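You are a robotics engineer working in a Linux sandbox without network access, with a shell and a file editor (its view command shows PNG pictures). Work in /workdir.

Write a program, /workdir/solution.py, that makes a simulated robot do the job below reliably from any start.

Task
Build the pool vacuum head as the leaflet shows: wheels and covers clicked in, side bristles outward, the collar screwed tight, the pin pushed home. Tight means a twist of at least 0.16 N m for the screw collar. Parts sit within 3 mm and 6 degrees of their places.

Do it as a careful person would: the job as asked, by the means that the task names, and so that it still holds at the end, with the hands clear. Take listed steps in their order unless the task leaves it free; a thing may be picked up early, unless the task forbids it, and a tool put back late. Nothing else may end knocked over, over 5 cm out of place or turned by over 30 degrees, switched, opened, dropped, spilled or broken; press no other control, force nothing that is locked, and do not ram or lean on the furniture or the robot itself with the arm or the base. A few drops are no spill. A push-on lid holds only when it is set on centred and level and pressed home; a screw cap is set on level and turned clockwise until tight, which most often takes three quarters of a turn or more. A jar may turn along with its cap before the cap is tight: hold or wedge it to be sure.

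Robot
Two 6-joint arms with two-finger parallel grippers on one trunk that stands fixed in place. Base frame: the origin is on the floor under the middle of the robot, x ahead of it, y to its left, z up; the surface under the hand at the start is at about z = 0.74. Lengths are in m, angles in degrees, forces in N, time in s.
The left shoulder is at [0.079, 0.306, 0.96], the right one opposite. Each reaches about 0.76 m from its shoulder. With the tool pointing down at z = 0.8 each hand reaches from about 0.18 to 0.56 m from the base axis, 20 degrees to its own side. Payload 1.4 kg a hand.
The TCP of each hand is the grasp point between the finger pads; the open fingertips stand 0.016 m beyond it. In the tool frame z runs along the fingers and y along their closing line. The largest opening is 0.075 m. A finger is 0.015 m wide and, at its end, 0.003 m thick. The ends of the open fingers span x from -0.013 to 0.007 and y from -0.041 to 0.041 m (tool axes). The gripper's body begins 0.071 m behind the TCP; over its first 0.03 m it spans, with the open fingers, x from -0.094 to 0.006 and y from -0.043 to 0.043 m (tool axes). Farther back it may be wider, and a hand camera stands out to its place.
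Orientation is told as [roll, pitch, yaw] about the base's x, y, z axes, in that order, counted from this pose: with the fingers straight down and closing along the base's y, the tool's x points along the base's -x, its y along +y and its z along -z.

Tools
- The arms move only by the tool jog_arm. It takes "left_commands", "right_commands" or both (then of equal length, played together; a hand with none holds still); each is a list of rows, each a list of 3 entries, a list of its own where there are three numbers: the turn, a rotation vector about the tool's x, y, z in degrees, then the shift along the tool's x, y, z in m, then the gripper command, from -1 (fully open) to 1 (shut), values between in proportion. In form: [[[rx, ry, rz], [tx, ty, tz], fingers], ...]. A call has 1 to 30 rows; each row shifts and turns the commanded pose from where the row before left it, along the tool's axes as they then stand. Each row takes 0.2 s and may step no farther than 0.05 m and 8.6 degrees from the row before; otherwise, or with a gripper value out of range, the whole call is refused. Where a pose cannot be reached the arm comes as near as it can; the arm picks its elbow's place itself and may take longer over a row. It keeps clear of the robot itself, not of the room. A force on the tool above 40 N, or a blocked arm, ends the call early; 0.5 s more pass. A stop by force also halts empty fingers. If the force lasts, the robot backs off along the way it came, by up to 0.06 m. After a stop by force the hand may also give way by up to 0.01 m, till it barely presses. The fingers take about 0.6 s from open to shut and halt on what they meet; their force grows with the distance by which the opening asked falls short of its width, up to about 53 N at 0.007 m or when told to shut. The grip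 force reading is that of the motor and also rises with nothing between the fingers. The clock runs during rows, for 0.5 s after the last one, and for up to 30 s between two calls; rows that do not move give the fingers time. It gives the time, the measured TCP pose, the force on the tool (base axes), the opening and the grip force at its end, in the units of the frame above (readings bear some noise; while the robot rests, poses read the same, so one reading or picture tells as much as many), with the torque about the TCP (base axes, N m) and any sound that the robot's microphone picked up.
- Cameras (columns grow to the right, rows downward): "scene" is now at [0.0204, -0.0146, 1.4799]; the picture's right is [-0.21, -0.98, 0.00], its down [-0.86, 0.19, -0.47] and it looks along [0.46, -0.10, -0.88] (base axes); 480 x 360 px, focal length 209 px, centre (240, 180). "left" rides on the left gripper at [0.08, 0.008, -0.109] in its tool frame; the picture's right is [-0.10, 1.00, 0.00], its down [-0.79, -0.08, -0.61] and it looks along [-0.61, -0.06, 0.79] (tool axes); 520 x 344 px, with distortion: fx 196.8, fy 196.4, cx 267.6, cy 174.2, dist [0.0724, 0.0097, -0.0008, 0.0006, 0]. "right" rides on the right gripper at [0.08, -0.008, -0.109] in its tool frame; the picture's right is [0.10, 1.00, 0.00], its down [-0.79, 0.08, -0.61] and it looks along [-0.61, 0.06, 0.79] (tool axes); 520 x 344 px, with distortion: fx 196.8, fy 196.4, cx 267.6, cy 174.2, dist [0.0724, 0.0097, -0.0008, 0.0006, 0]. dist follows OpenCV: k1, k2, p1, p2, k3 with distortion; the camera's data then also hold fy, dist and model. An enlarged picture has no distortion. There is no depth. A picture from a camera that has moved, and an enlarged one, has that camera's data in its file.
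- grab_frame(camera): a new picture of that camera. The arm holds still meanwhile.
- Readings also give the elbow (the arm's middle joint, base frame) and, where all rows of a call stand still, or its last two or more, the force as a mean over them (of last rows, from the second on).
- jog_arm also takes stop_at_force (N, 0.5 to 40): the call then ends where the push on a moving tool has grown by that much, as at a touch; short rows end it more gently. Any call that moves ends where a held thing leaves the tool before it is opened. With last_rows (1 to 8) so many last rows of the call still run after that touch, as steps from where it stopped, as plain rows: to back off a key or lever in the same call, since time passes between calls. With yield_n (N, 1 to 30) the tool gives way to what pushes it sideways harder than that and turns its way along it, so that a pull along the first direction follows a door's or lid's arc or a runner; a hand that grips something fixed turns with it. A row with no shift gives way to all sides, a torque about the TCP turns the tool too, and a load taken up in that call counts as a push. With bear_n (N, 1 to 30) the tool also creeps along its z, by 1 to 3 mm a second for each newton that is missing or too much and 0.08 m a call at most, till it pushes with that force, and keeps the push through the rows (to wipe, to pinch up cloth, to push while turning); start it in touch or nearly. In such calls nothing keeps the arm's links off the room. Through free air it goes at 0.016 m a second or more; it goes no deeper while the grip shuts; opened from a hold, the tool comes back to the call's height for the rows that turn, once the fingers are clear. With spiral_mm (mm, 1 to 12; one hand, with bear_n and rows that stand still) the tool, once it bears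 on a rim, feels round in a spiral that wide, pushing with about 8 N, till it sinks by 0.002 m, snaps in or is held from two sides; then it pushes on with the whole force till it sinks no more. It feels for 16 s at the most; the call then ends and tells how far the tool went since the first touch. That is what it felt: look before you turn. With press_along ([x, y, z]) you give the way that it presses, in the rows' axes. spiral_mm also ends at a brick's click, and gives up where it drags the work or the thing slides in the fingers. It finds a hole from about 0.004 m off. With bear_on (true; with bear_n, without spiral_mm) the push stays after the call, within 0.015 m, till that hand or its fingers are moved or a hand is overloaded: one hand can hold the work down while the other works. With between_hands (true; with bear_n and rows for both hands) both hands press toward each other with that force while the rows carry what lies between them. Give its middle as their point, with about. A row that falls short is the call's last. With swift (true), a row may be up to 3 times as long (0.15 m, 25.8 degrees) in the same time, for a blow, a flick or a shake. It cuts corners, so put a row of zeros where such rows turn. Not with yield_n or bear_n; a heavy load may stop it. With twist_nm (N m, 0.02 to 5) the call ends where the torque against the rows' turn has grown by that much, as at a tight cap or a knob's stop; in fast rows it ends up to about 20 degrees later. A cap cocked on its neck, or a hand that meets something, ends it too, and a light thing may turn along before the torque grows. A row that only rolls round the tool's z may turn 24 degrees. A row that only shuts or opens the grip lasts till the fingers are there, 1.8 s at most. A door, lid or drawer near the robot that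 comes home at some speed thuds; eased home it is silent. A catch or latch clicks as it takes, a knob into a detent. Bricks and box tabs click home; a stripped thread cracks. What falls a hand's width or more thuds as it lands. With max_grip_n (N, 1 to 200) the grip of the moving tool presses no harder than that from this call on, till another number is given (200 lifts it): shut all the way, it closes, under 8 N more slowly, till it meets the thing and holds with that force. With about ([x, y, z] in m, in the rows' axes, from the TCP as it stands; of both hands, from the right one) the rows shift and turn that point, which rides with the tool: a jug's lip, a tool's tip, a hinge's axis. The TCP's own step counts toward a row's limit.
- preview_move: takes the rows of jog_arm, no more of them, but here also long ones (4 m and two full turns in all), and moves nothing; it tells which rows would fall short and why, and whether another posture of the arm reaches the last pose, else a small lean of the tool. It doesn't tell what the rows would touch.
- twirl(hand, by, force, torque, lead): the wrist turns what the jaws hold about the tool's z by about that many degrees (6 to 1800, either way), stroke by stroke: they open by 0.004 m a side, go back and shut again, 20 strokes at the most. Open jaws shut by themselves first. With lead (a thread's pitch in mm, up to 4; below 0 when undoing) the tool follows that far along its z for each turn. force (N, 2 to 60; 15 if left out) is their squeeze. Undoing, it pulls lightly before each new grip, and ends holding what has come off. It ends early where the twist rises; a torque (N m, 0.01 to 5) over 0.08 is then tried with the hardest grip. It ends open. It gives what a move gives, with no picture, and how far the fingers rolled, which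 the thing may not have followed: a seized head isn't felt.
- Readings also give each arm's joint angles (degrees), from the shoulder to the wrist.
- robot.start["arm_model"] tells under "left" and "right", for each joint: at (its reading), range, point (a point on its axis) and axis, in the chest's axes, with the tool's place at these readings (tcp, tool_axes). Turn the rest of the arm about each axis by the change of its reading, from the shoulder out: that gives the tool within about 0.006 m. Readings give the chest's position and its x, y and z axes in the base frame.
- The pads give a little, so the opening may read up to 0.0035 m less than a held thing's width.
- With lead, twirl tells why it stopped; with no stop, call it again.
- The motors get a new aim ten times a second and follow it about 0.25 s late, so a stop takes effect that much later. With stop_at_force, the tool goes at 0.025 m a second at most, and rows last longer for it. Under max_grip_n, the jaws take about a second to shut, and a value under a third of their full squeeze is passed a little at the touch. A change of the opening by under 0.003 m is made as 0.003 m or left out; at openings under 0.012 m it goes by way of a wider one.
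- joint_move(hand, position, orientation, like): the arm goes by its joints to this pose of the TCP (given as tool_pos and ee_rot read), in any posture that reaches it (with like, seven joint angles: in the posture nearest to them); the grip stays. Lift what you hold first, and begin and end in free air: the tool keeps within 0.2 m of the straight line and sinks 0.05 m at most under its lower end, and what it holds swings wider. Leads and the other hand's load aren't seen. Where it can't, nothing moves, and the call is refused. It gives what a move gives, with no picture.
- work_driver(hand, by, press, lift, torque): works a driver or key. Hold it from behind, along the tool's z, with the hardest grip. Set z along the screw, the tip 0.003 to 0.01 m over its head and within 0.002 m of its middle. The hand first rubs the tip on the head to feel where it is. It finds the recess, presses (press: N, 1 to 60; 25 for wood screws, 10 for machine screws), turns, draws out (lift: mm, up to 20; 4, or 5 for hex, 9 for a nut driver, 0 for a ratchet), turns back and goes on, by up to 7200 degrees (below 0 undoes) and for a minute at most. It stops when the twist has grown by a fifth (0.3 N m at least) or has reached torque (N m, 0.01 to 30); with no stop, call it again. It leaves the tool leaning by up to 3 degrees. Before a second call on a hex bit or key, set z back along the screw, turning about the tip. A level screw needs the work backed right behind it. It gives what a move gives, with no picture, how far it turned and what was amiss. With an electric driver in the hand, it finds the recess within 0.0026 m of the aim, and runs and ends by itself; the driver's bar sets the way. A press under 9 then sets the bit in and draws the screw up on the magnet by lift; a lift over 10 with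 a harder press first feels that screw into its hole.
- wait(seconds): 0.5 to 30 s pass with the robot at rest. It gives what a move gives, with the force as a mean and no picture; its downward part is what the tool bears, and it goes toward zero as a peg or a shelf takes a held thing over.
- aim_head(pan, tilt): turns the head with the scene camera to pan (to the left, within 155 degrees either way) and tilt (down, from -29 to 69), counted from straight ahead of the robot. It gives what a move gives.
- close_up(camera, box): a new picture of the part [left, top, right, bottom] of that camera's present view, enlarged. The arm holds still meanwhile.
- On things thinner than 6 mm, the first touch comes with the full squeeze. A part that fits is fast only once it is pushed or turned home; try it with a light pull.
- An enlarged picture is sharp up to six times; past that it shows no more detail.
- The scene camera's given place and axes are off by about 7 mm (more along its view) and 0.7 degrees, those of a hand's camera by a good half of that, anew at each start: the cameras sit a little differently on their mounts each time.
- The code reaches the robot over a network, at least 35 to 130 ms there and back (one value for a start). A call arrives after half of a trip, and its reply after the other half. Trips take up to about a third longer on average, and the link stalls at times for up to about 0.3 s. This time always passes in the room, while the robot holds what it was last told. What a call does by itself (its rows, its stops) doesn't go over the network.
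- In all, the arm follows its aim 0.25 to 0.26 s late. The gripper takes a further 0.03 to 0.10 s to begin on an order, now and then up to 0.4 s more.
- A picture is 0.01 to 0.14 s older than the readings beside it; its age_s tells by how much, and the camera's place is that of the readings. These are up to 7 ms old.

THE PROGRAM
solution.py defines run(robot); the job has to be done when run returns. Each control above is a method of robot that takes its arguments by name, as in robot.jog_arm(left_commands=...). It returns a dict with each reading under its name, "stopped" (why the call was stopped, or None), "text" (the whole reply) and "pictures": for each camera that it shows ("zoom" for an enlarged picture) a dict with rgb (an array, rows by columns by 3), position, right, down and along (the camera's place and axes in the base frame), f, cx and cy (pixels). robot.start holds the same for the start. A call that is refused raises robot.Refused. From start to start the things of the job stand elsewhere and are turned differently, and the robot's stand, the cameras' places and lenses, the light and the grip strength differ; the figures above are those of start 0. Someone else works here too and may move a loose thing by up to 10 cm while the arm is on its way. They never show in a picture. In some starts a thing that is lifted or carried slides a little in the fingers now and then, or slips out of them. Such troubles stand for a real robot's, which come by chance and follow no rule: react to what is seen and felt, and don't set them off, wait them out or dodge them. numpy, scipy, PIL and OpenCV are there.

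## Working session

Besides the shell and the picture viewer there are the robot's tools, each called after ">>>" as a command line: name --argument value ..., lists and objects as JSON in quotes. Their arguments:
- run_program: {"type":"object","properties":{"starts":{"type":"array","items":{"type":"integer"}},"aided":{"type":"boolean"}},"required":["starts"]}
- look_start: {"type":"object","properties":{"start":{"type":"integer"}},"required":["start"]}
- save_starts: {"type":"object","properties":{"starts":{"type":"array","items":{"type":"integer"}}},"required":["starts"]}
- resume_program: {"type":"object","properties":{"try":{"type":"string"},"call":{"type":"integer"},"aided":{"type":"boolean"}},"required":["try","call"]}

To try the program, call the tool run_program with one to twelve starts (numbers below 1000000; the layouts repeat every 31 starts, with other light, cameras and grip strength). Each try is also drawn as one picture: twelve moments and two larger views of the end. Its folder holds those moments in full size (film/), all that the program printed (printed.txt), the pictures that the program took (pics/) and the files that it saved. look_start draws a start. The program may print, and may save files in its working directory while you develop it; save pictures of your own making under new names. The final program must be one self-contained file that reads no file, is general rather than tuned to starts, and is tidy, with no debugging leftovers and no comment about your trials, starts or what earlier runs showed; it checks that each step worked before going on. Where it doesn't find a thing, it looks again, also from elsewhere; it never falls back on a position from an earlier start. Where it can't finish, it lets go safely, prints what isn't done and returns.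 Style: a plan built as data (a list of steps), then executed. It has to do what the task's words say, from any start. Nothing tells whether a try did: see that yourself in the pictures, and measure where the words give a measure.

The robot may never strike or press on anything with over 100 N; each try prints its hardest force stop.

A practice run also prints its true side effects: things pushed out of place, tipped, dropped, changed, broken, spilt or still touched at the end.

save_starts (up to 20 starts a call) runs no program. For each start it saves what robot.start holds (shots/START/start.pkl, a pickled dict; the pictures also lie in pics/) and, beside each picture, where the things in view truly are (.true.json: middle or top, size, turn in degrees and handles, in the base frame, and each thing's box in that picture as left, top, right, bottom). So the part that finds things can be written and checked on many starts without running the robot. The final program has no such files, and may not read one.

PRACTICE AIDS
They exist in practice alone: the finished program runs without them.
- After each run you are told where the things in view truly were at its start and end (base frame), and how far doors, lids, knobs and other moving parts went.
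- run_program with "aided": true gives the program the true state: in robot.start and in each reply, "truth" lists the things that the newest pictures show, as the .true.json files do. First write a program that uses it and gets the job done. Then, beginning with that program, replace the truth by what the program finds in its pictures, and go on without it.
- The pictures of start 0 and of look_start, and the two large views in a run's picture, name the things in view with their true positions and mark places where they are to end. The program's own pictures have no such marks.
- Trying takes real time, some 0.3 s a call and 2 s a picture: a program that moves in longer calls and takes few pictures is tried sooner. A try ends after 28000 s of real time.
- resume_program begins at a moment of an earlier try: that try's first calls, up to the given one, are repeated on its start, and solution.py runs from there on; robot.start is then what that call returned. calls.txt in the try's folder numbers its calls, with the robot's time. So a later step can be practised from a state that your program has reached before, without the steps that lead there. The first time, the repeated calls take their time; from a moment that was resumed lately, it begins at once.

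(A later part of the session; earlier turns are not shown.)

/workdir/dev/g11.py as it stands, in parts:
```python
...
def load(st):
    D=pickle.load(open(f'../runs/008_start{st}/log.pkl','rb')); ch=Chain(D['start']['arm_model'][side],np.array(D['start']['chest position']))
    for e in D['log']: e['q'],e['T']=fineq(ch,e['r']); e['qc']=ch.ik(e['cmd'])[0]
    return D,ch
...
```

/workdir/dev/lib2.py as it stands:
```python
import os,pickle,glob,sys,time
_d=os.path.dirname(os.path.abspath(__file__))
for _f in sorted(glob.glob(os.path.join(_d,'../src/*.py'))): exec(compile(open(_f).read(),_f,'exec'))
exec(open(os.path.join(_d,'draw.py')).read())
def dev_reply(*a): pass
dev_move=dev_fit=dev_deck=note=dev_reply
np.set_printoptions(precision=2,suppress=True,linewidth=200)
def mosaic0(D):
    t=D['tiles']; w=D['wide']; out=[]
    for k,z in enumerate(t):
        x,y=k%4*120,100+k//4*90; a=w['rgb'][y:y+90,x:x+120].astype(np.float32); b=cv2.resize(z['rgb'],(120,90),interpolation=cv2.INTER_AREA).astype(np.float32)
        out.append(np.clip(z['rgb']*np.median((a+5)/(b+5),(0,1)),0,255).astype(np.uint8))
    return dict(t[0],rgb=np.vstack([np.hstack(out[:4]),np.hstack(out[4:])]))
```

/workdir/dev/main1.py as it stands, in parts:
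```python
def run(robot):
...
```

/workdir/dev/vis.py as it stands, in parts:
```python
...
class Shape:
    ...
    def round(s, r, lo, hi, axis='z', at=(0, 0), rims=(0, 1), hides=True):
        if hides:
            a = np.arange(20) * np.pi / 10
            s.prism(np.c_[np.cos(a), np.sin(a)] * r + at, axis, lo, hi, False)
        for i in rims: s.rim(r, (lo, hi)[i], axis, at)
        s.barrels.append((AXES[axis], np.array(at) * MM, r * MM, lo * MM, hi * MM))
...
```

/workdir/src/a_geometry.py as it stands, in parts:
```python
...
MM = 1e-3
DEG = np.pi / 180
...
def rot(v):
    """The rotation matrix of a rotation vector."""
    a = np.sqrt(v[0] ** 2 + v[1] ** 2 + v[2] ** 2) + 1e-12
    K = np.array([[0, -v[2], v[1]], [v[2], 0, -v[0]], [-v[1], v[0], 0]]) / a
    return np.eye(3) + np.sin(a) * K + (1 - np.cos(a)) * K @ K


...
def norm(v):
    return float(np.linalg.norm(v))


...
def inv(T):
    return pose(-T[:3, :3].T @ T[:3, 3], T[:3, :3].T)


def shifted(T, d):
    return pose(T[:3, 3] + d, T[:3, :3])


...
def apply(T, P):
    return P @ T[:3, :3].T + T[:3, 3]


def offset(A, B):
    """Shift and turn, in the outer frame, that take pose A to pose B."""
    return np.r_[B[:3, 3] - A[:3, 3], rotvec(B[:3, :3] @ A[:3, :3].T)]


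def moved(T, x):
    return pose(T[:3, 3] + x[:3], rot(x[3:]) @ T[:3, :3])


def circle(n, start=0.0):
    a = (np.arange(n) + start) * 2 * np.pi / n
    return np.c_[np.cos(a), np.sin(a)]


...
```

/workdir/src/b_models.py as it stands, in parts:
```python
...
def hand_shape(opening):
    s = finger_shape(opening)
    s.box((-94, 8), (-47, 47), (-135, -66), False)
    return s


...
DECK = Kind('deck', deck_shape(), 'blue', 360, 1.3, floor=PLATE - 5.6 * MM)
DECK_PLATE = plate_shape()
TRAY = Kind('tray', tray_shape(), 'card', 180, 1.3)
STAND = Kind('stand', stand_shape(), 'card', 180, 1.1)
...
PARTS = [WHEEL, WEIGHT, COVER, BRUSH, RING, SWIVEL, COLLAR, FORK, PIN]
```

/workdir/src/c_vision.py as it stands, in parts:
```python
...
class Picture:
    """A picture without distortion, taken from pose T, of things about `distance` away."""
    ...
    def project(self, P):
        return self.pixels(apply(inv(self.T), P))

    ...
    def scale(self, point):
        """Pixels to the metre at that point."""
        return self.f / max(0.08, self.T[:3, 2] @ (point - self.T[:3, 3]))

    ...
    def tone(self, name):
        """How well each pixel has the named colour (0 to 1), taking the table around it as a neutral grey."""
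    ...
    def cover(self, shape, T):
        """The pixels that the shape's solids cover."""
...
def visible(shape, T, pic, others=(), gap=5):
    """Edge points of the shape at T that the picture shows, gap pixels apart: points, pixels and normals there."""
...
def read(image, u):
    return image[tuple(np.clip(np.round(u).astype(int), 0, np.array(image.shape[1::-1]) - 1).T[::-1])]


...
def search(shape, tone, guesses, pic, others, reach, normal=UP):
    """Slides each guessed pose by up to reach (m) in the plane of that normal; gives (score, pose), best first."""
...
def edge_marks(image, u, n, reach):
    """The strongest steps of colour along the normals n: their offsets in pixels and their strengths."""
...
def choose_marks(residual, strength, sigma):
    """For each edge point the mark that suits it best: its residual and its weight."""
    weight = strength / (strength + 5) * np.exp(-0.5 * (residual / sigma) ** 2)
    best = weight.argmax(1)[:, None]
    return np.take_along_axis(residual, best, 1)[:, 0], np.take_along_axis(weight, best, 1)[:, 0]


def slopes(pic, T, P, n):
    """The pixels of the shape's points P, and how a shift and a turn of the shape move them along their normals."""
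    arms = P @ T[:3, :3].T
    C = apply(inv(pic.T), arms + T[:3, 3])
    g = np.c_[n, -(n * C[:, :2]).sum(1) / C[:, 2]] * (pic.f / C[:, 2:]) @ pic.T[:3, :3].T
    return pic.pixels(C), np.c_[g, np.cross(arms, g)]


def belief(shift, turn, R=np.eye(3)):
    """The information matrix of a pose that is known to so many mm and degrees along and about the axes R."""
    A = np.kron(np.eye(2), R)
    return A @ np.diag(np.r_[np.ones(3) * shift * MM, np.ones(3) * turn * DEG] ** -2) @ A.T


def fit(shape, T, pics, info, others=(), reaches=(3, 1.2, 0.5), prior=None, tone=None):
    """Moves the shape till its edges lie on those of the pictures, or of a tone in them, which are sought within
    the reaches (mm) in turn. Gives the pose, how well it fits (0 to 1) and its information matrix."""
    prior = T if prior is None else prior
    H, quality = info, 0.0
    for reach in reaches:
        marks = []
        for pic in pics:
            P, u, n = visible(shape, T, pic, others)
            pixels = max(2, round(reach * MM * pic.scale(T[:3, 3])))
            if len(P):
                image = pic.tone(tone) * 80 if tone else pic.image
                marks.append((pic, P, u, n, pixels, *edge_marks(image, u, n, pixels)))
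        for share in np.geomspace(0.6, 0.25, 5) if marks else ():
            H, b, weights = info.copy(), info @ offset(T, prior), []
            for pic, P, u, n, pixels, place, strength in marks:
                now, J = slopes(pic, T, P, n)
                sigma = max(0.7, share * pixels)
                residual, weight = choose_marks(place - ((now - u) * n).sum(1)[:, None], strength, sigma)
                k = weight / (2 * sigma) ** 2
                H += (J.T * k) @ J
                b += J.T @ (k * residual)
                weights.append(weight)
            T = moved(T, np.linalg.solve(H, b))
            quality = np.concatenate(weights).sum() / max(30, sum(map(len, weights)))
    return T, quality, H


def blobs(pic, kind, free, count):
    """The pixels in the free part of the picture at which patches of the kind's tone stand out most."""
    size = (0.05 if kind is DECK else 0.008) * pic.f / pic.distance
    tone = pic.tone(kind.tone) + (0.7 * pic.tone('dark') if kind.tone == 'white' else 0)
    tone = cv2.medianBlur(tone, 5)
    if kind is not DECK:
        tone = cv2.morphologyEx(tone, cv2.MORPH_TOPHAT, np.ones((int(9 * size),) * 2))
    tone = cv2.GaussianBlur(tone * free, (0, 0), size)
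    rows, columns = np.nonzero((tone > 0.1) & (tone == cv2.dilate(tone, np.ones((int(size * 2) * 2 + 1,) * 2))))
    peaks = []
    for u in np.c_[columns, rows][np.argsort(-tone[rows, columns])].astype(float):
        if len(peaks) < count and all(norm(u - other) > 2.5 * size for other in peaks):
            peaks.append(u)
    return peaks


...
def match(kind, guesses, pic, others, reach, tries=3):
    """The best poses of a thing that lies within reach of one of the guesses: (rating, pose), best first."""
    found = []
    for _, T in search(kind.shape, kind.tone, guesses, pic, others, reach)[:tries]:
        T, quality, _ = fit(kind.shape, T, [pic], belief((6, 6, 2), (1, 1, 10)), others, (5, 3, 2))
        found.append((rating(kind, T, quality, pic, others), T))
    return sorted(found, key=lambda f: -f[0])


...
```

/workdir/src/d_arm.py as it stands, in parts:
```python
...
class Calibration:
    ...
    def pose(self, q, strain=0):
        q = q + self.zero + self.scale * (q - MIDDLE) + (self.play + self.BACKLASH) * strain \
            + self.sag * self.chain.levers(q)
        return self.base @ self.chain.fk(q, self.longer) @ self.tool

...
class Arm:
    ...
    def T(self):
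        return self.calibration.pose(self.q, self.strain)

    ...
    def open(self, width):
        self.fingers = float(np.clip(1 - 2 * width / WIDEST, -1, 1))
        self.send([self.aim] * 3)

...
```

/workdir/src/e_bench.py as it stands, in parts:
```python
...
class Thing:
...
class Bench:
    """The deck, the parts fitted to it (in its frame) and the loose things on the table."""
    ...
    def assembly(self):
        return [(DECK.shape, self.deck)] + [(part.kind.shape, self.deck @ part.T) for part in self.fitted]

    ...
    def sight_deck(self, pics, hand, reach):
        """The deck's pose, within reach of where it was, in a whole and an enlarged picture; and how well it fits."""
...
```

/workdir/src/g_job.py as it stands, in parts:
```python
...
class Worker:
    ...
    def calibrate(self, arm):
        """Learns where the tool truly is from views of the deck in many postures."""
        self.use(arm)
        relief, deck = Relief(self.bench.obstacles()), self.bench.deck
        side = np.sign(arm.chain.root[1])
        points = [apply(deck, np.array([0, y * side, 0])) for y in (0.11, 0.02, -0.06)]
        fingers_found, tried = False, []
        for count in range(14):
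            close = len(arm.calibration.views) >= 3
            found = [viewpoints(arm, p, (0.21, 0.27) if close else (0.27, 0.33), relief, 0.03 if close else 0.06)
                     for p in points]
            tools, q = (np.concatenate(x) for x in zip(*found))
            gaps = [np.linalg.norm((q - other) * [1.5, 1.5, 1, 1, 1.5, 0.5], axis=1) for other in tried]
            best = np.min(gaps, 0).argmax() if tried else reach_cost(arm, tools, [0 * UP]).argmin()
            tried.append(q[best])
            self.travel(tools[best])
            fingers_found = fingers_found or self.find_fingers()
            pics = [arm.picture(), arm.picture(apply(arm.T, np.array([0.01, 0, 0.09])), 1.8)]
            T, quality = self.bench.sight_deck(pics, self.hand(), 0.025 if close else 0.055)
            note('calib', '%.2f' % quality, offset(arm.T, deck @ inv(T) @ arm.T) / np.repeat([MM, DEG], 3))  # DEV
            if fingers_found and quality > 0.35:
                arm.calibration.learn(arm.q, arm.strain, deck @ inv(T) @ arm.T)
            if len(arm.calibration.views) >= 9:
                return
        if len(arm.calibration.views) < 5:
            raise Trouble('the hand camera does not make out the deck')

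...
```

```bash
cd /workdir; grep -hE "SEATED|grip|take|HEARD" runs/012_start{31,40,49}/log.txt | sed -E 's/ +/ /g; s/\[ /[/g' | cut -c1-120; for s in 31 49; do tail -22 runs/012_start$s/log.txt | grep -E "standing" | tail -2; done; python - <<'E'
import json,glob
seen=set()
for f in sorted(glob.glob('/workdir/shots/*/pics/*scene*.true.json')):
    for t in json.load(open(f)) if isinstance(json.load(open(f)),list) else json.load(open(f))['things']:
        k=(t['name'],tuple(t['size']))
        if k not in seen: seen.add(k); print(k)
E
```

```text
 120 255 take wheel left 0.0 at [458.9 344.9 757.5] w 0.0141 q [-8.3 46.9 84.1 45.1 90.1 7.9]
 125 262 grip 13.2 14.1 52.9
 209 344 SEATED wheel 0.56 [-2.1 2. 2.5 -0.3 -0. 0.5] []
 213 353 take wheel left 4.1 at [546.8 183.7 759.8] w 0.0141 q [14.4 60.8 56.5 51.4 83.9 -34.2]
 222 368 grip 13.2 14.1 53.0
 238 402 take wheel right 0.3 at [489.2 -46.3 758.8] w 0.0141 q [29.9 55.7 66.9 45.5 90.5 -0.8]
 243 410 grip 13.0 14.1 53.0
 125 266 take wheel left 0.2 at [539.3 398.9 761.8] w 0.0141 q [-11. 61.1 55.9 55. 87.2 -25.1]
 131 274 grip 13.0 14.1 49.7
 187 326 HEARD snap
 195 333 SEATED wheel 0.61 [-0.9 0.1 1.4 -0.3 -0. -1. ] ['snap']
 199 337 take wheel left 0.6 at [243.4 236.6 761.4] w 0.0141 q [24.2 33.4 117.7 49.4 94.1 -10.3]
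 204 344 grip 13.0 14.1 47.5
 361 499 HEARD snap
 372 508 SEATED wheel 0.63 [-0.9 -0.1 1.3 -0.3 0. -0.5] ['snap']
 377 517 take weight left 0.0 at [375.1 474.2 751.1] w 0.0296 q [-29.3 44.2 94.7 42. 92.5 12.5]
 384 527 grip 29.5 29.6 47.5
 450 592 SEATED weight 0.68 [0.5 0.6 -0.8 0.1 -0.2 0.2] []
 454 597 take weight left 0.0 at [428.2 564.8 750.5] w 0.0296 q [-32.6 62.2 59.8 58.7 90.9 -33.6]
 459 604 grip 29.5 29.6 49.7
 504 652 SEATED weight 0.66 [0.2 0.1 0.1 -0.1 -0.7 0.7] []
 510 668 take cover right 0.8 at [453.7 -358.4 748.7] w 0.0368 q [-4. 50.5 83.8 46.9 88. -53.9]
 517 678 grip 36.2 36.8 27.4
 539 702 HEARD snap
 547 708 SEATED cover 0.60 [-2. -0.6 -2.3 0.5 -0.9 0.4] ['snap']
 551 714 take cover right 4.8 at [356.5 -332.1 748.7] w 0.0368 q [-4.1 35.9 111.5 33.8 87.8 -20.2]
 558 725 grip 36.2 36.8 27.7
 577 769 take cover left 0.8 at [238.4 -65.8 746.9] w 0.0368 q [65.1 53. 77.8 49.8 91.1 -22.1]
 582 776 grip 36.2 36.8 27.9
 617 814 HEARD snap
 625 820 SEATED cover 0.80 [-0. 2.2 0.9 -0.1 -0.3 -0.2] ['snap']
 632 837 take brush right 1.4 at [251.1 -212.7 753.9] w 0.057 q [30.9 28.1 127.4 35.3 93.2 -28.3]
 637 844 grip 56.5 57.0 47.7
 668 879 SEATED brush 0.62 [1.3 0.2 2.8 2. -0. 0.1] []
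 674 891 take brush right 5.6 at [624.2 -258. 753.3] w 0.057 q [1.7 65. 56.1 31.1 77.6 -17.3]
 679 898 grip 56.7 57.0 49.4
 698 945 take brush left 1.2 at [239.8 -84.2 753.4] w 0.057 q [66.1 57.1 68.2 56.2 91.6 -21.7]
 705 955 grip 56.7 57.0 47.9
 755 1010 SEATED brush 0.67 [0.3 -0.5 1.1 -0.6 0.2 0.1] []
 124 262 take wheel left 0.0 at [492. 240.7 759.3] w 0.0141 q [3.8 50.7 76.4 51.3 91. 33.9]
 129 269 grip 13.2 14.1 49.2
 173 312 HEARD snap
 181 319 SEATED wheel 0.64 [-0.7 0.1 1.4 -1.1 -0. -0.7] ['snap']
 185 324 take wheel left 0.5 at [350.2 415.9 757. ] w 0.0141 q [-21.6 26.4 118.9 30. 87. -35.5]
 192 335 grip 13.2 14.1 41.8
 287   452 standing [ 6.7  0.3 34.2] [-0.1 -1.1 -0. ] F [-2.2  0.2 -1.2]
 290   455 standing [-3.6 -0.6 21.2] [-0.3  2.1 -0. ] F [-0.1  1.1 -1.1]
 272   417 standing [ 2.5 -3.1 36.3] [-1.1 -1.3  0. ] F [ 0.9 -2.8  0.1]
 275   420 standing [ 0.2  0.5 25.1] [ 0.  -0.5 -0. ] F [-1.2  0.  -0.4]
('vacuum head deck', (0.36, 0.15, 0.063))
('ballast weight', (0.054, 0.03, 0.017))
('side brush', (0.031, 0.057, 0.025))
('slip ring', (0.043, 0.043, 0.005))
('hose swivel', (0.043, 0.043, 0.059))
('pole fork', (0.028, 0.028, 0.124))
('fork pin', (0.049, 0.016, 0.016))
('vacuum wheel', (0.036, 0.04, 0.04))
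('weight cover', (0.061, 0.037, 0.016))
```

```bash
cd /workdir; cat >> dev/lib2.py <<'E'
KINDS={k.name:k for k in PARTS+[TRAY,STAND]}
def unpic(p):
    return Picture(dict(rgb=cv2.imdecode(p['jpg'],1),f=p['f'],cx=p['c'][0]+.5,cy=p['c'][1]+.5),p['cam'],p.get('d',.2))
def undeck(d):
    B=Bench(None); B.deck=d['deck'].copy(); B.fitted=[Thing(KINDS[n],T) for n,T in d['fitted']]
    return B,[unpic(p) for p in d['pics']],[(hand_shape(d['w']),d['tool'])]+[(KINDS[n].shape,T) for n,T in d['held']]
def over(pic,shape,T,others,txt='',col=(255,0,0),im=None):
    im=pic.rgb.copy() if im is None else im
    for p in visible(shape,T,pic,others,5)[1]: cv2.circle(im,tuple(np.round(p*16).astype(int)),8,col,-1,cv2.LINE_AA,4)
    cv2.putText(im,txt,(3,14),0,.5,(0,255,0),1); return im
def sheet(ims,cols,f='/workdir/tmp/m.png'):
    ims=list(ims)+[np.zeros_like(ims[0])]*(-len(ims)%cols)
    cv2.imwrite(f,np.vstack([np.hstack(ims[i:i+cols]) for i in range(0,len(ims),cols)])[...,::-1])
U=np.repeat([MM,DEG],3)
E
cat > dev/i2.py <<'E'
from lib2 import *
def rectified(pic,T,scale=1100):
    eye=pic.T[:3,3]; R=T[:3,:3]@np.diag([1.,-1,-1]); f=scale*(T[:3,2]@(eye-T[:3,3])); size=np.array([290,520])
    c=apply(inv(pose(eye,R)),T[:3,3]); centre=size/2-c[:2]/c[2]*f
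    K=lambda f,c: np.array([[f,0,c[0]],[0,f,c[1]],[0,0,1]])
    rgb=cv2.warpPerspective(pic.rgb,K(f,centre)@R.T@pic.T[:3,:3]@np.linalg.inv(K(pic.f,pic.centre)),tuple(size),borderMode=cv2.BORDER_REPLICATE)
    return Picture(dict(rgb=rgb,f=f,cx=centre[0]+.5,cy=centre[1]+.5),pose(eye,R),f/scale)
if __name__=='__main__':
    D=pickle.load(open('../runs/012_start31/data.pkl','rb'))['decks']
    ims=[];
    for d in D[12:24]:
        B,pics,hand=undeck(d); r=rectified(pics[0],B.deck); ims.append(over(r,DECK_PLATE,B.deck,hand,str(d['n'])))
    sheet(ims,6)
    t=time.time(); fit(DECK.shape,B.deck,pics,belief(3,1),hand,(2,1.2,.7)); print(time.time()-t)
    t=time.time(); search(DECK.shape,'blue',[B.deck],r,hand,.03); print(time.time()-t)
    import cProfile; cProfile.run('for i in range(10): fit(DECK.shape,B.deck,pics,belief(3,1),hand,(2,1.2,.7))',sort='tottime')
E
cd dev; OMP_NUM_THREADS=1 python i2.py | head -22
```

```text
0.19467401504516602
0.11592626571655273
         128143 function calls in 1.963 seconds

   Ordered by: internal time

   ncalls  tottime  percall  cumtime  percall filename:lineno(function)
      240    0.755    0.003    0.755    0.003 {method 'reduceat' of 'numpy.ufunc' objects}
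      120    0.582    0.005    1.352    0.011 a_geometry.py:173(hides)
       60    0.087    0.001    0.194    0.003 c_vision.py:154(edge_marks)
      180    0.055    0.000    0.055    0.000 {remap}
     1950    0.052    0.000    0.052    0.000 {method 'reduce' of 'numpy.ufunc' objects}
       60    0.047    0.001    1.529    0.025 c_vision.py:94(visible)
       60    0.036    0.001    0.102    0.002 a_geometry.py:151(samples)
     5900    0.033    0.000    0.033    0.000 {built-in method numpy.array}
     1300    0.032    0.000    0.040    0.000 _index_tricks_impl.py:344(__getitem__)
       10    0.026    0.003    1.961    0.196 c_vision.py:191(fit)
      300    0.025    0.000    0.108    0.000 c_vision.py:177(slopes)
      420    0.018    0.000    0.018    0.000 c_vision.py:24(pixels)
      720    0.014    0.000    0.028    0.000 _shape_base_impl.py:61(take_along_axis)
      540    0.013    0.000    0.013    0.000 a_geometry.py:81(apply)
      300    0.012    0.000    0.034    0.000 c_vision.py:170(choose_marks)
```

View /workdir/tmp/m.png

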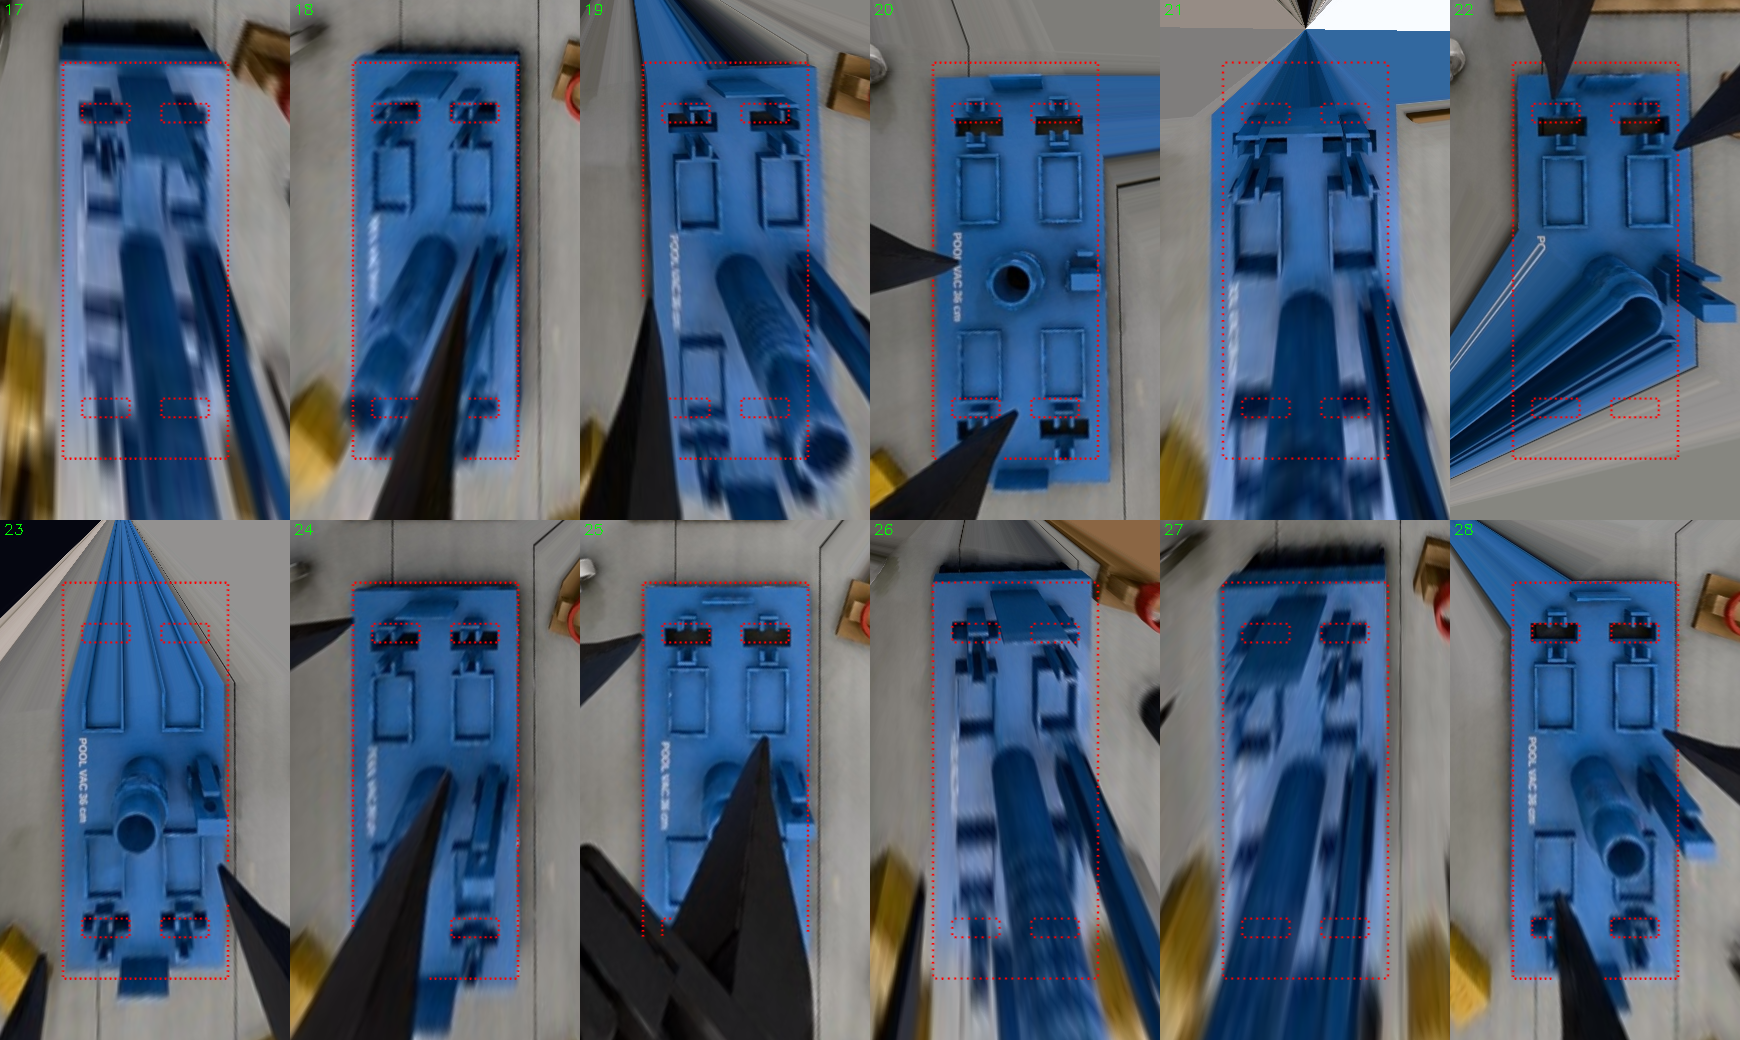

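```bash
cd /workdir; python - <<'E'
f='src/c_vision.py'
s=open(f).read()
a=s.index("def fit(shape"); b=s.index("def blobs(")
s=s[:a]+'''class Outline:
    """The edges of a shape that some pictures show from about the pose T."""

    def __init__(self, shape, T, pics, others=(), tone=None, gap=5):
        self.views = []
        for pic in pics:
            P, _, n = visible(shape, T, pic, others, gap)
            if len(P):
                self.views.append((pic, pic.tone(tone) * 80 if tone else pic.image, P, n))

    def fit(self, T, info, reaches, prior=None):
        """Moves the shape till its edges lie on those of the pictures, which are sought within the reaches (mm)
        in turn. Gives the pose and how well it fits (0 to 1)."""
        prior, quality = T if prior is None else prior, 0.0
        for reach in reaches if self.views else ():
            marks = []
            for pic, image, P, n in self.views:
                u, pixels = pic.project(apply(T, P)), max(2, round(reach * MM * pic.scale(apply(T, P.mean(0)))))
                marks.append((pic, P, u, n, pixels, *edge_marks(image, u, n, pixels)))
            for share in np.geomspace(0.6, 0.25, 5):
                H, b, weights = info.copy(), info @ offset(T, prior), []
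                for pic, P, u, n, pixels, place, strength in marks:
                    now, J = slopes(pic, T, P, n)
                    sigma = max(0.7, share * pixels)
                    residual, weight = choose_marks(place - ((now - u) * n).sum(1)[:, None], strength, sigma)
                    k = weight / (2 * sigma) ** 2
                    H += (J.T * k) @ J
                    b += J.T @ (k * residual)
                    weights.append(weight)
                T = moved(T, np.linalg.solve(H, b))
            quality = np.concatenate(weights).sum() / max(30, sum(map(len, weights)))
        return T, float(quality)


def fit(shape, T, pics, info, others=(), reaches=(3, 1.2, 0.5), prior=None, tone=None):
    """Fits the shape to the pictures, or to a tone in them; what it shows of itself is found anew halfway."""
    prior, half = T if prior is None else prior, (len(reaches) + 1) // 2
    for part in filter(None, (reaches[:half], reaches[half:])):
        T, quality = Outline(shape, T, pics, others, tone).fit(T, info, part, prior)
    return T, quality


'''+s[b:]
open(f,'w').write(s)
import re,glob
for f in glob.glob('src/*.py'):
    s=open(f).read(); s2=s.replace('T, quality, _ = ','T, quality = ')
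    if s2!=s: open(f,'w').write(s2)
E
cat > dev/i3.py <<'E'
from lib2 import *
# heavy search for the best deck pose of every recorded sighting
rng=np.random.default_rng(0)
for run in sys.argv[1:]:
    D=pickle.load(open(f'../runs/{run}/data.pkl','rb'))['decks']; out={}
    for d in D:
        if d['reach']<.01 and rng.random()>.35: continue
        B,pics,hand=undeck(d); others=hand+B.assembly()[1:]; best=B.sight_deck(pics,hand,d['reach']); first=best
        eye=pics[0].T[:3,3]; big=d['reach']>.02
        for rnd in range(3 if big else 2):
            O=Outline(DECK.shape,best[0],pics,others,gap=8); best=O.fit(best[0],belief(5,2),(.7,))
            for i in range(24 if big else 12):
                base=best[0] if i%2 or rnd else B.deck; s=(rng.choice([2,4,8]) if big else rng.choice([1.5,3]))
                T=shifted(pose(eye)@pose(R=rot(rng.normal(size=3)*s*.1*DEG))@pose(-eye)@base,rng.normal(size=3)*s*MM)
                c=O.fit(T,belief(6,2),(4,2,1.2,.7) if i%3 else (2,1.2,.7))
                if c[1]>best[1]: best=c
        best=fit(DECK.shape,best[0],pics,belief(5,2),others,(1.2,.7)); out[d['n']]=best
        at=apply(inv(best[0]),d['tool'][:3,3]); e=(apply(first[0],at)-apply(best[0],at))*1e3
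        if norm(e)>.6: print(run,d['n'],'%.2f -> %.2f'%(first[1],best[1]),e.round(1),'prior',((apply(B.deck,at)-apply(best[0],at))*1e3).round(1),(offset(B.deck,best[0])[3:]/DEG).round(1),'big' if big else '',flush=True)
    pickle.dump(out,open(f'../runs/{run}/gt.pkl','wb')); print(run,len(out))
E
cd dev; export OMP_NUM_THREADS=1; (python i3.py 012_start31 012_start33 012_start49 > ../tmp/a.txt &  python i3.py 012_start40; wait; cat ../tmp/a.txt)
```

```text
012_start40 4 0.33 -> 0.46 [-9.3  9.6 -1.2] prior [-8.4 -5.7  0. ] [1.2 1.8 0.4] big
012_start40 5 0.34 -> 0.49 [ -0.1 -11.4   5. ] prior [-5.6  1.4  4.6] [1.6 1.3 1.1] big
012_start40 8 0.29 -> 0.45 [-0.1  7.8  0.1] prior [-0.7 -5.9 -0.4] [0.1 0.5 0.8] big
012_start40 10 0.37 -> 0.49 [ 0.6 -3.3 -1.3] prior [ 0.9 -5.   0.1] [-0.4  0.2  0.3] big
012_start40 11 0.24 -> 0.51 [-5.4 13.6  5.6] prior [2.6 3.4 0.7] [0.2 1.3 0.5] big
012_start40 12 0.39 -> 0.53 [-2.6  0.1 -0.7] prior [ 1.2  2.1 -0.8] [ 0.4 -0.1 -0. ] big
012_start40 13 0.31 -> 0.47 [ -1.  -11.2  -6.2] prior [-2.7 -2.7  1.6] [-0.3  0.7  0.5] big
012_start40 14 0.39 -> 0.49 [-0.9 -3.7 -0.6] prior [-0.1 -3.5  0.1] [-0.1 -0.   0.3] big
012_start40 20 0.41 -> 0.51 [0.8 7.3 1.9] prior [-2.5  2.1  7.3] [-0.6  1.6 -0.2] big
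012_start40 21 0.35 -> 0.49 [-2.2 11.  -2.2] prior [ 5.2  9.2 -1.3] [-0.1  0.2  0.6] big
012_start40 23 0.43 -> 0.47 [ 0.1 -1.  -0. ] prior [ 4.   3.1 -4.9] [-0.3 -0.2 -0.1] big
012_start40 24 0.39 -> 0.52 [-2.8  0.1 -0.7] prior [-2.3 -2.8 -1.5] [-0.1  0.9  0.2] big
012_start40 28 0.31 -> 0.49 [ 1.3 24.5 -1.2] prior [ 0.7  8.  -0.6] [0.3 0.5 0. ] big
012_start40 29 0.43 -> 0.47 [ 0.4  0.4 -0.5] prior [ 0.8  3.7 -1.3] [0.1 0.8 0.3] big
012_start40 34 0.35 -> 0.53 [-5.5  0.4 -0.6] prior [-0.9  1.7 -0.3] [ 0.2 -0.  -0. ] 
012_start40 72 0.39 -> 0.51 [-3.2  0.2 -0.4] prior [-0.1 -0.6 -0.4] [-0.5  0.5 -0.1] 
012_start40 202 0.43 -> 0.54 [0.1 2.4 0.2] prior [ 0.4 -1.1 -0.8] [ 0.1  0.4 -0.1] 
012_start40 240 0.33 -> 0.47 [ 1.6 -2.2  1.1] prior [ -2.2 -11.5  -0.2] [-0.6 -1.8  0.2] 
012_start40 58
012_start31 5 0.43 -> 0.52 [-4.6 -0.5 -2. ] prior [-8.8  4.4 -3.1] [0.4 0.8 0. ] big
012_start31 7 0.31 -> 0.47 [2.5 1.6 3.2] prior [-6.7 -6.8 -2.2] [-0.5 -0.3 -0.3] big
012_start31 11 0.36 -> 0.51 [-1.2  5.4  0.7] prior [1.5 1.4 1.4] [-0.3  0.6  0.2] big
012_start31 17 0.27 -> 0.47 [ 3.1 19.9  2. ] prior [ 5.5  3.6 -0.5] [ 0.7 -0.9  0.5] big
012_start31 18 0.40 -> 0.49 [4.5 9.7 6.2] prior [ 5.7 -0.2  0.7] [-0.1 -0.9  0.4] big
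012_start31 19 0.30 -> 0.49 [  0.1 -10.9  -3.7] prior [-4.   4.5 -4.5] [-0.9 -0.1  1.5] big
012_start31 21 0.40 -> 0.42 [ 0.2 -1.1  0.1] prior [-1.2 14.1 -7.7] [-0.8  0.2  0.7] big
012_start31 24 0.41 -> 0.48 [-0.5  3.6  0.6] prior [0.4 7.1 0.8] [-0.2  0.4  0.2] big
012_start31 26 0.27 -> 0.47 [-0.2 15.6  0.5] prior [-0.7  1.1  1.6] [0.3 0.8 0.3] big
012_start31 27 0.30 -> 0.48 [-0.2 24.9  0.7] prior [2.3 4.2 1.5] [-0.   0.9  0.1] big
012_start31 29 0.25 -> 0.50 [10.6 30.1  2.2] prior [-0.6  1.7 -0.9] [0.2 0.4 0.1] big
012_start31 34
012_start33 4 0.27 -> 0.43 [ -1.7 -10.8  -1.4] prior [2.4 6.4 2.8] [-1.7  0.4  0.1] big
012_start33 6 0.39 -> 0.44 [ 0.9 -4.8 -0.5] prior [-1.5  4.2 -3.2] [-1.2  0.2 -0.2] big
012_start33 9 0.38 -> 0.46 [-2.1  0.5 -0.6] prior [-1.8 -2.  -2.9] [ 0.4  0.1 -0.3] big
012_start33 10 0.39 -> 0.49 [-0.6 -4.   0.5] prior [-1.4 -1.8 -2. ] [ 0.3 -0.  -0.3] big
012_start33 11 0.37 -> 0.44 [ 0.1 -3.4  0.1] prior [ 3.6 -2.4 -0.4] [-0.3  0.4  0.4] big
012_start33 13 0.31 -> 0.46 [ 8.4 -1.  -3.5] prior [ 1.1 -2.4 -0.2] [-0.2 -0.1  0.1] big
012_start33 17 0.35 -> 0.43 [-4.9 -0.3 -1. ] prior [-0.3 -2.7 -0.9] [-1.8  2.7  2. ] big
012_start33 18 0.28 -> 0.45 [ -5.9 -10.2   2.8] prior [-3.5 -1.  -0.7] [-3.   2.5  0.7] big
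012_start33 19 0.24 -> 0.42 [  3.  -12.4  -9.6] prior [-1.1 -4.3 -2.9] [-1.5  3.1  2.2] big
012_start33 20 0.31 -> 0.42 [-1.4 11.5  1.8] prior [-2.9 -3.9  3. ] [-2.3  3.5  0.2] big
012_start33 22 0.39 -> 0.42 [-0.9  2.7  0.7] prior [-5.1  1.3  0.2] [ 0.3  0.  -0.1] big
012_start33 24 0.29 -> 0.37 [-3.   5.5 -0.5] prior [ 1.   1.2 -0.8] [-0.5  0.4 -0.5] big
012_start33 26 0.30 -> 0.45 [-6.3  4.4 -6.6] prior [ 0.3  1.5 -0.9] [ 0.2 -0.  -0.4] big
012_start33 27 0.37 -> 0.43 [ 0.6 -2.4  0. ] prior [0.3 0.6 0. ] [-0.4 -0.1  0.1] big
012_start33 29 0.35 -> 0.42 [ 1.4 -7.  -0.1] prior [ 0.6 -1.3  1. ] [-0.5 -0.4  0.2] big
012_start33 30 0.25 -> 0.41 [-6.   9.3  0.8] prior [-1.2 -1.1 -0.5] [-0.2 -0.2  0.1] big
012_start33 35 0.32 -> 0.43 [ 1.1 -1.2  4.5] prior [ 1.7 -2.6 -0.4] [0.2 0.1 0.1] 
012_start33 36
012_start49 4 0.28 -> 0.41 [-0.5 -8.4  0.7] prior [-4.7 -2.   6.2] [ 0.8 -0.   0.4] big
012_start49 5 0.30 -> 0.41 [-3.9 -9.8  0.2] prior [-0.7 -2.   1.3] [1.1 0.4 0.3] big
012_start49 7 0.38 -> 0.43 [-3.3  1.  -1.1] prior [-2.6 -4.6 -0.5] [0.7 0.2 0.4] big
012_start49 8 0.34 -> 0.44 [-3.  -0.1 -0.4] prior [ 2.2  1.8 -0.5] [ 0.5 -0.  -0.1] big
012_start49 10 0.35 -> 0.44 [-0.1 -2.2  0. ] prior [ 1.4 -1.4 -3.9] [-0.3 -0.3  0.2] big
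012_start49 11 0.29 -> 0.41 [ -0.5 -11.8  -0.3] prior [-3.1 -0.5 -1.4] [-0.1  0.8  0.3] big
012_start49 13 0.33 -> 0.39 [ 0.  -5.6  0.3] prior [ 0.2 -1.6 -2.3] [-0.5  0.2  0.4] big
012_start49 14 0.28 -> 0.42 [-6.8  3.5  2.4] prior [-2.   1.2 -1.2] [0.4 0.1 0.2] big
012_start49 15 0.37 -> 0.43 [ 0.4 -3.5 -0.1] prior [-1.  -2.6 -0.3] [-0.1  0.1  0.2] big
012_start49 20 0.42 -> 0.56 [-6.4 19.2  4. ] prior [ 4.2 -1.7  3.3] [ 1.6 -1.4  0.5] big
012_start49 21 0.44 -> 0.53 [-0.7  5.1  0.4] prior [-1.4 16.  -1.3] [-1.2  0.9 -0. ] big
012_start49 23 0.37 -> 0.54 [-4.8  0.1 -0.7] prior [-3.2 -3.4 -3.2] [-0.2  0.5 -0.2] big
012_start49 25 0.33 -> 0.49 [-0.5 14.6  0.4] prior [ 0.6  6.7 -0.3] [0.1 0.9 0.1] big
012_start49 27 0.42 -> 0.54 [ 0.4 -3.8 -1. ] prior [-2.  -3.8 -2. ] [-0.6 -0.2 -0. ] big
012_start49 28 0.33 -> 0.55 [-4.3  2.2 -1.8] prior [-4.6  2.2  0.1] [-0.9  0.4 -0.5] big
012_start49 33 0.44 -> 0.53 [0.6 0.7 0.5] prior [-2.4  3.6 -0.9] [ 0.   0.6 -0.2] 
012_start49 57 0.40 -> 0.52 [-0.6 -1.3 -0.7] prior [-0.8  0.3 -5.3] [-0.5 -0.6 -0.1] 
012_start49 63 0.40 -> 0.54 [-2.6  0.  -0.6] prior [-0.1 -9.1 -6.8] [-0.7  1.1 -0. ] 
012_start49 36
```

```bash
cd /workdir; cat > dev/i4.py <<'E'
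from lib2 import *
class Sil(Outline):
    def __init__(s,shape,T,pic,others,tone):
        P,u,n=visible(shape,T,pic,others,5); m=pic.cover(shape,T); k=read(m,u+2*n)!=read(m,u-2*n)
        s.views=[(pic,pic.tone(tone)*80,P[k],n[k])] if k.sum()>5 else []
def algo(B,pics,hand,reach,sil,N,mode):
    others=hand+B.assembly()[1:]; rng=np.random.default_rng(1); T=B.deck; starts=[T]
    if sil:
        for rs in ([(30,20),(12,8),(5,3)] if reach>.02 else [(12,8),(5,3)]): T=Sil(DECK.shape,T,pics[0],others,'blue').fit(T,belief(reach/MM/2,reach/MM/8),rs,B.deck)[0]
        starts.append(T)
    O=Outline(DECK.shape,T,pics,others,gap=8); info=belief(6,2)
    best=max((O.fit(T,info,(3,1.5,.8)) for T in starts),key=lambda f:f[1])
    if mode==0:
        for i in range(N):
            c=O.fit(shifted(best[0],rng.normal(size=3)*3*MM),info,(3,1.5,.8))
            if c[1]>best[1]: best=c
    if mode==1:
        for rnd in range(N):
            c=max((O.fit(shifted(best[0],d*4*MM),info,(3,1.5,.8)) for d in np.r_[np.eye(3),-np.eye(3)]),key=lambda f:f[1])
            if c[1]<best[1]+.005: break
            best=c
    if mode==2:
        for rnd in range(N):
            c=max((O.fit(shifted(best[0],np.r_[d*4*MM,0]),info,(3,1.5,.8)) for d in circle(4)),key=lambda f:f[1])
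            if c[1]<best[1]+.005: break
            best=c
    return fit(DECK.shape,best[0],pics,belief(5,2),others,(1.2,.7))
V=eval(sys.argv[1])
for v in V:
    E=[];t0=time.time();bad=[]
    for run in ['012_start31','012_start33','012_start40','012_start49']:
        D=pickle.load(open(f'../runs/{run}/data.pkl','rb'))['decks']; G=pickle.load(open(f'../runs/{run}/gt.pkl','rb'))
        for d in D:
            if d['n'] not in G: continue
            B,pics,hand=undeck(d); T,q=algo(B,pics,hand,d['reach'],*v); g,gq=G[d['n']]
            at=apply(inv(g),d['tool'][:3,3]); e=norm(apply(T,at)-apply(g,at))*1e3; E.append((e,q-gq,d['reach']>.02))
            if e>1: bad.append('%s:%d %.0f %.2f'%(run[-2:],d['n'],e,q-gq))
    E=np.array(E); print(v,'big bad %d/%d small bad %d/%d median %.2f'%(((E[:,0]>1)&(E[:,2]>0)).sum(),E[:,2].sum(),((E[:,0]>1)&(E[:,2]==0)).sum(),(E[:,2]==0).sum(),np.median(E[:,0])),'%.2fs'%((time.time()-t0)/len(E)),bad[:14],flush=True)
E
cd dev; export OMP_NUM_THREADS=1; (python i4.py "[(1,0,0),(1,4,2),(0,4,2)]" > ../tmp/a.txt &  python i4.py "[(1,4,1),(1,12,0)]"; wait; cat ../tmp/a.txt)
```

```text
(1, 4, 1) big bad 1/100 small bad 1/64 median 0.00 0.38s ['40:6 3 -0.04', '40:318 6 0.12']
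(1, 12, 0) big bad 3/100 small bad 2/64 median 0.00 0.53s ['33:17 4 -0.07', '33:20 6 -0.07', '33:22 3 -0.03', '40:240 2 -0.08', '40:318 6 0.12']
(1, 0, 0) big bad 9/100 small bad 4/64 median 0.00 0.28s ['31:18 5 -0.04', '33:5 2 -0.07', '33:6 5 -0.05', '33:10 4 -0.09', '33:18 10 -0.08', '33:20 6 -0.07', '33:22 3 -0.03', '40:6 3 -0.07', '40:170 2 -0.09', '40:240 11 -0.18', '40:251 5 -0.16', '40:318 4 -0.12', '49:13 2 -0.02']
(1, 4, 2) big bad 2/100 small bad 3/64 median 0.00 0.31s ['33:18 10 -0.08', '40:6 3 -0.04', '40:170 2 -0.10', '40:240 2 -0.08', '40:318 6 0.12']
(0, 4, 2) big bad 29/100 small bad 6/64 median 0.01 0.35s ['31:3 14 -0.37', '31:9 2 -0.08', '31:16 4 -0.17', '31:21 17 -0.23', '31:22 8 -0.14', '33:4 3 -0.16', '33:5 2 -0.04', '33:13 2 -0.07', '33:17 3 -0.04', '33:18 3 -0.18', '33:19 5 -0.20', '33:21 7 -0.10', '33:24 4 -0.05', '40:4 18 -0.13']
```

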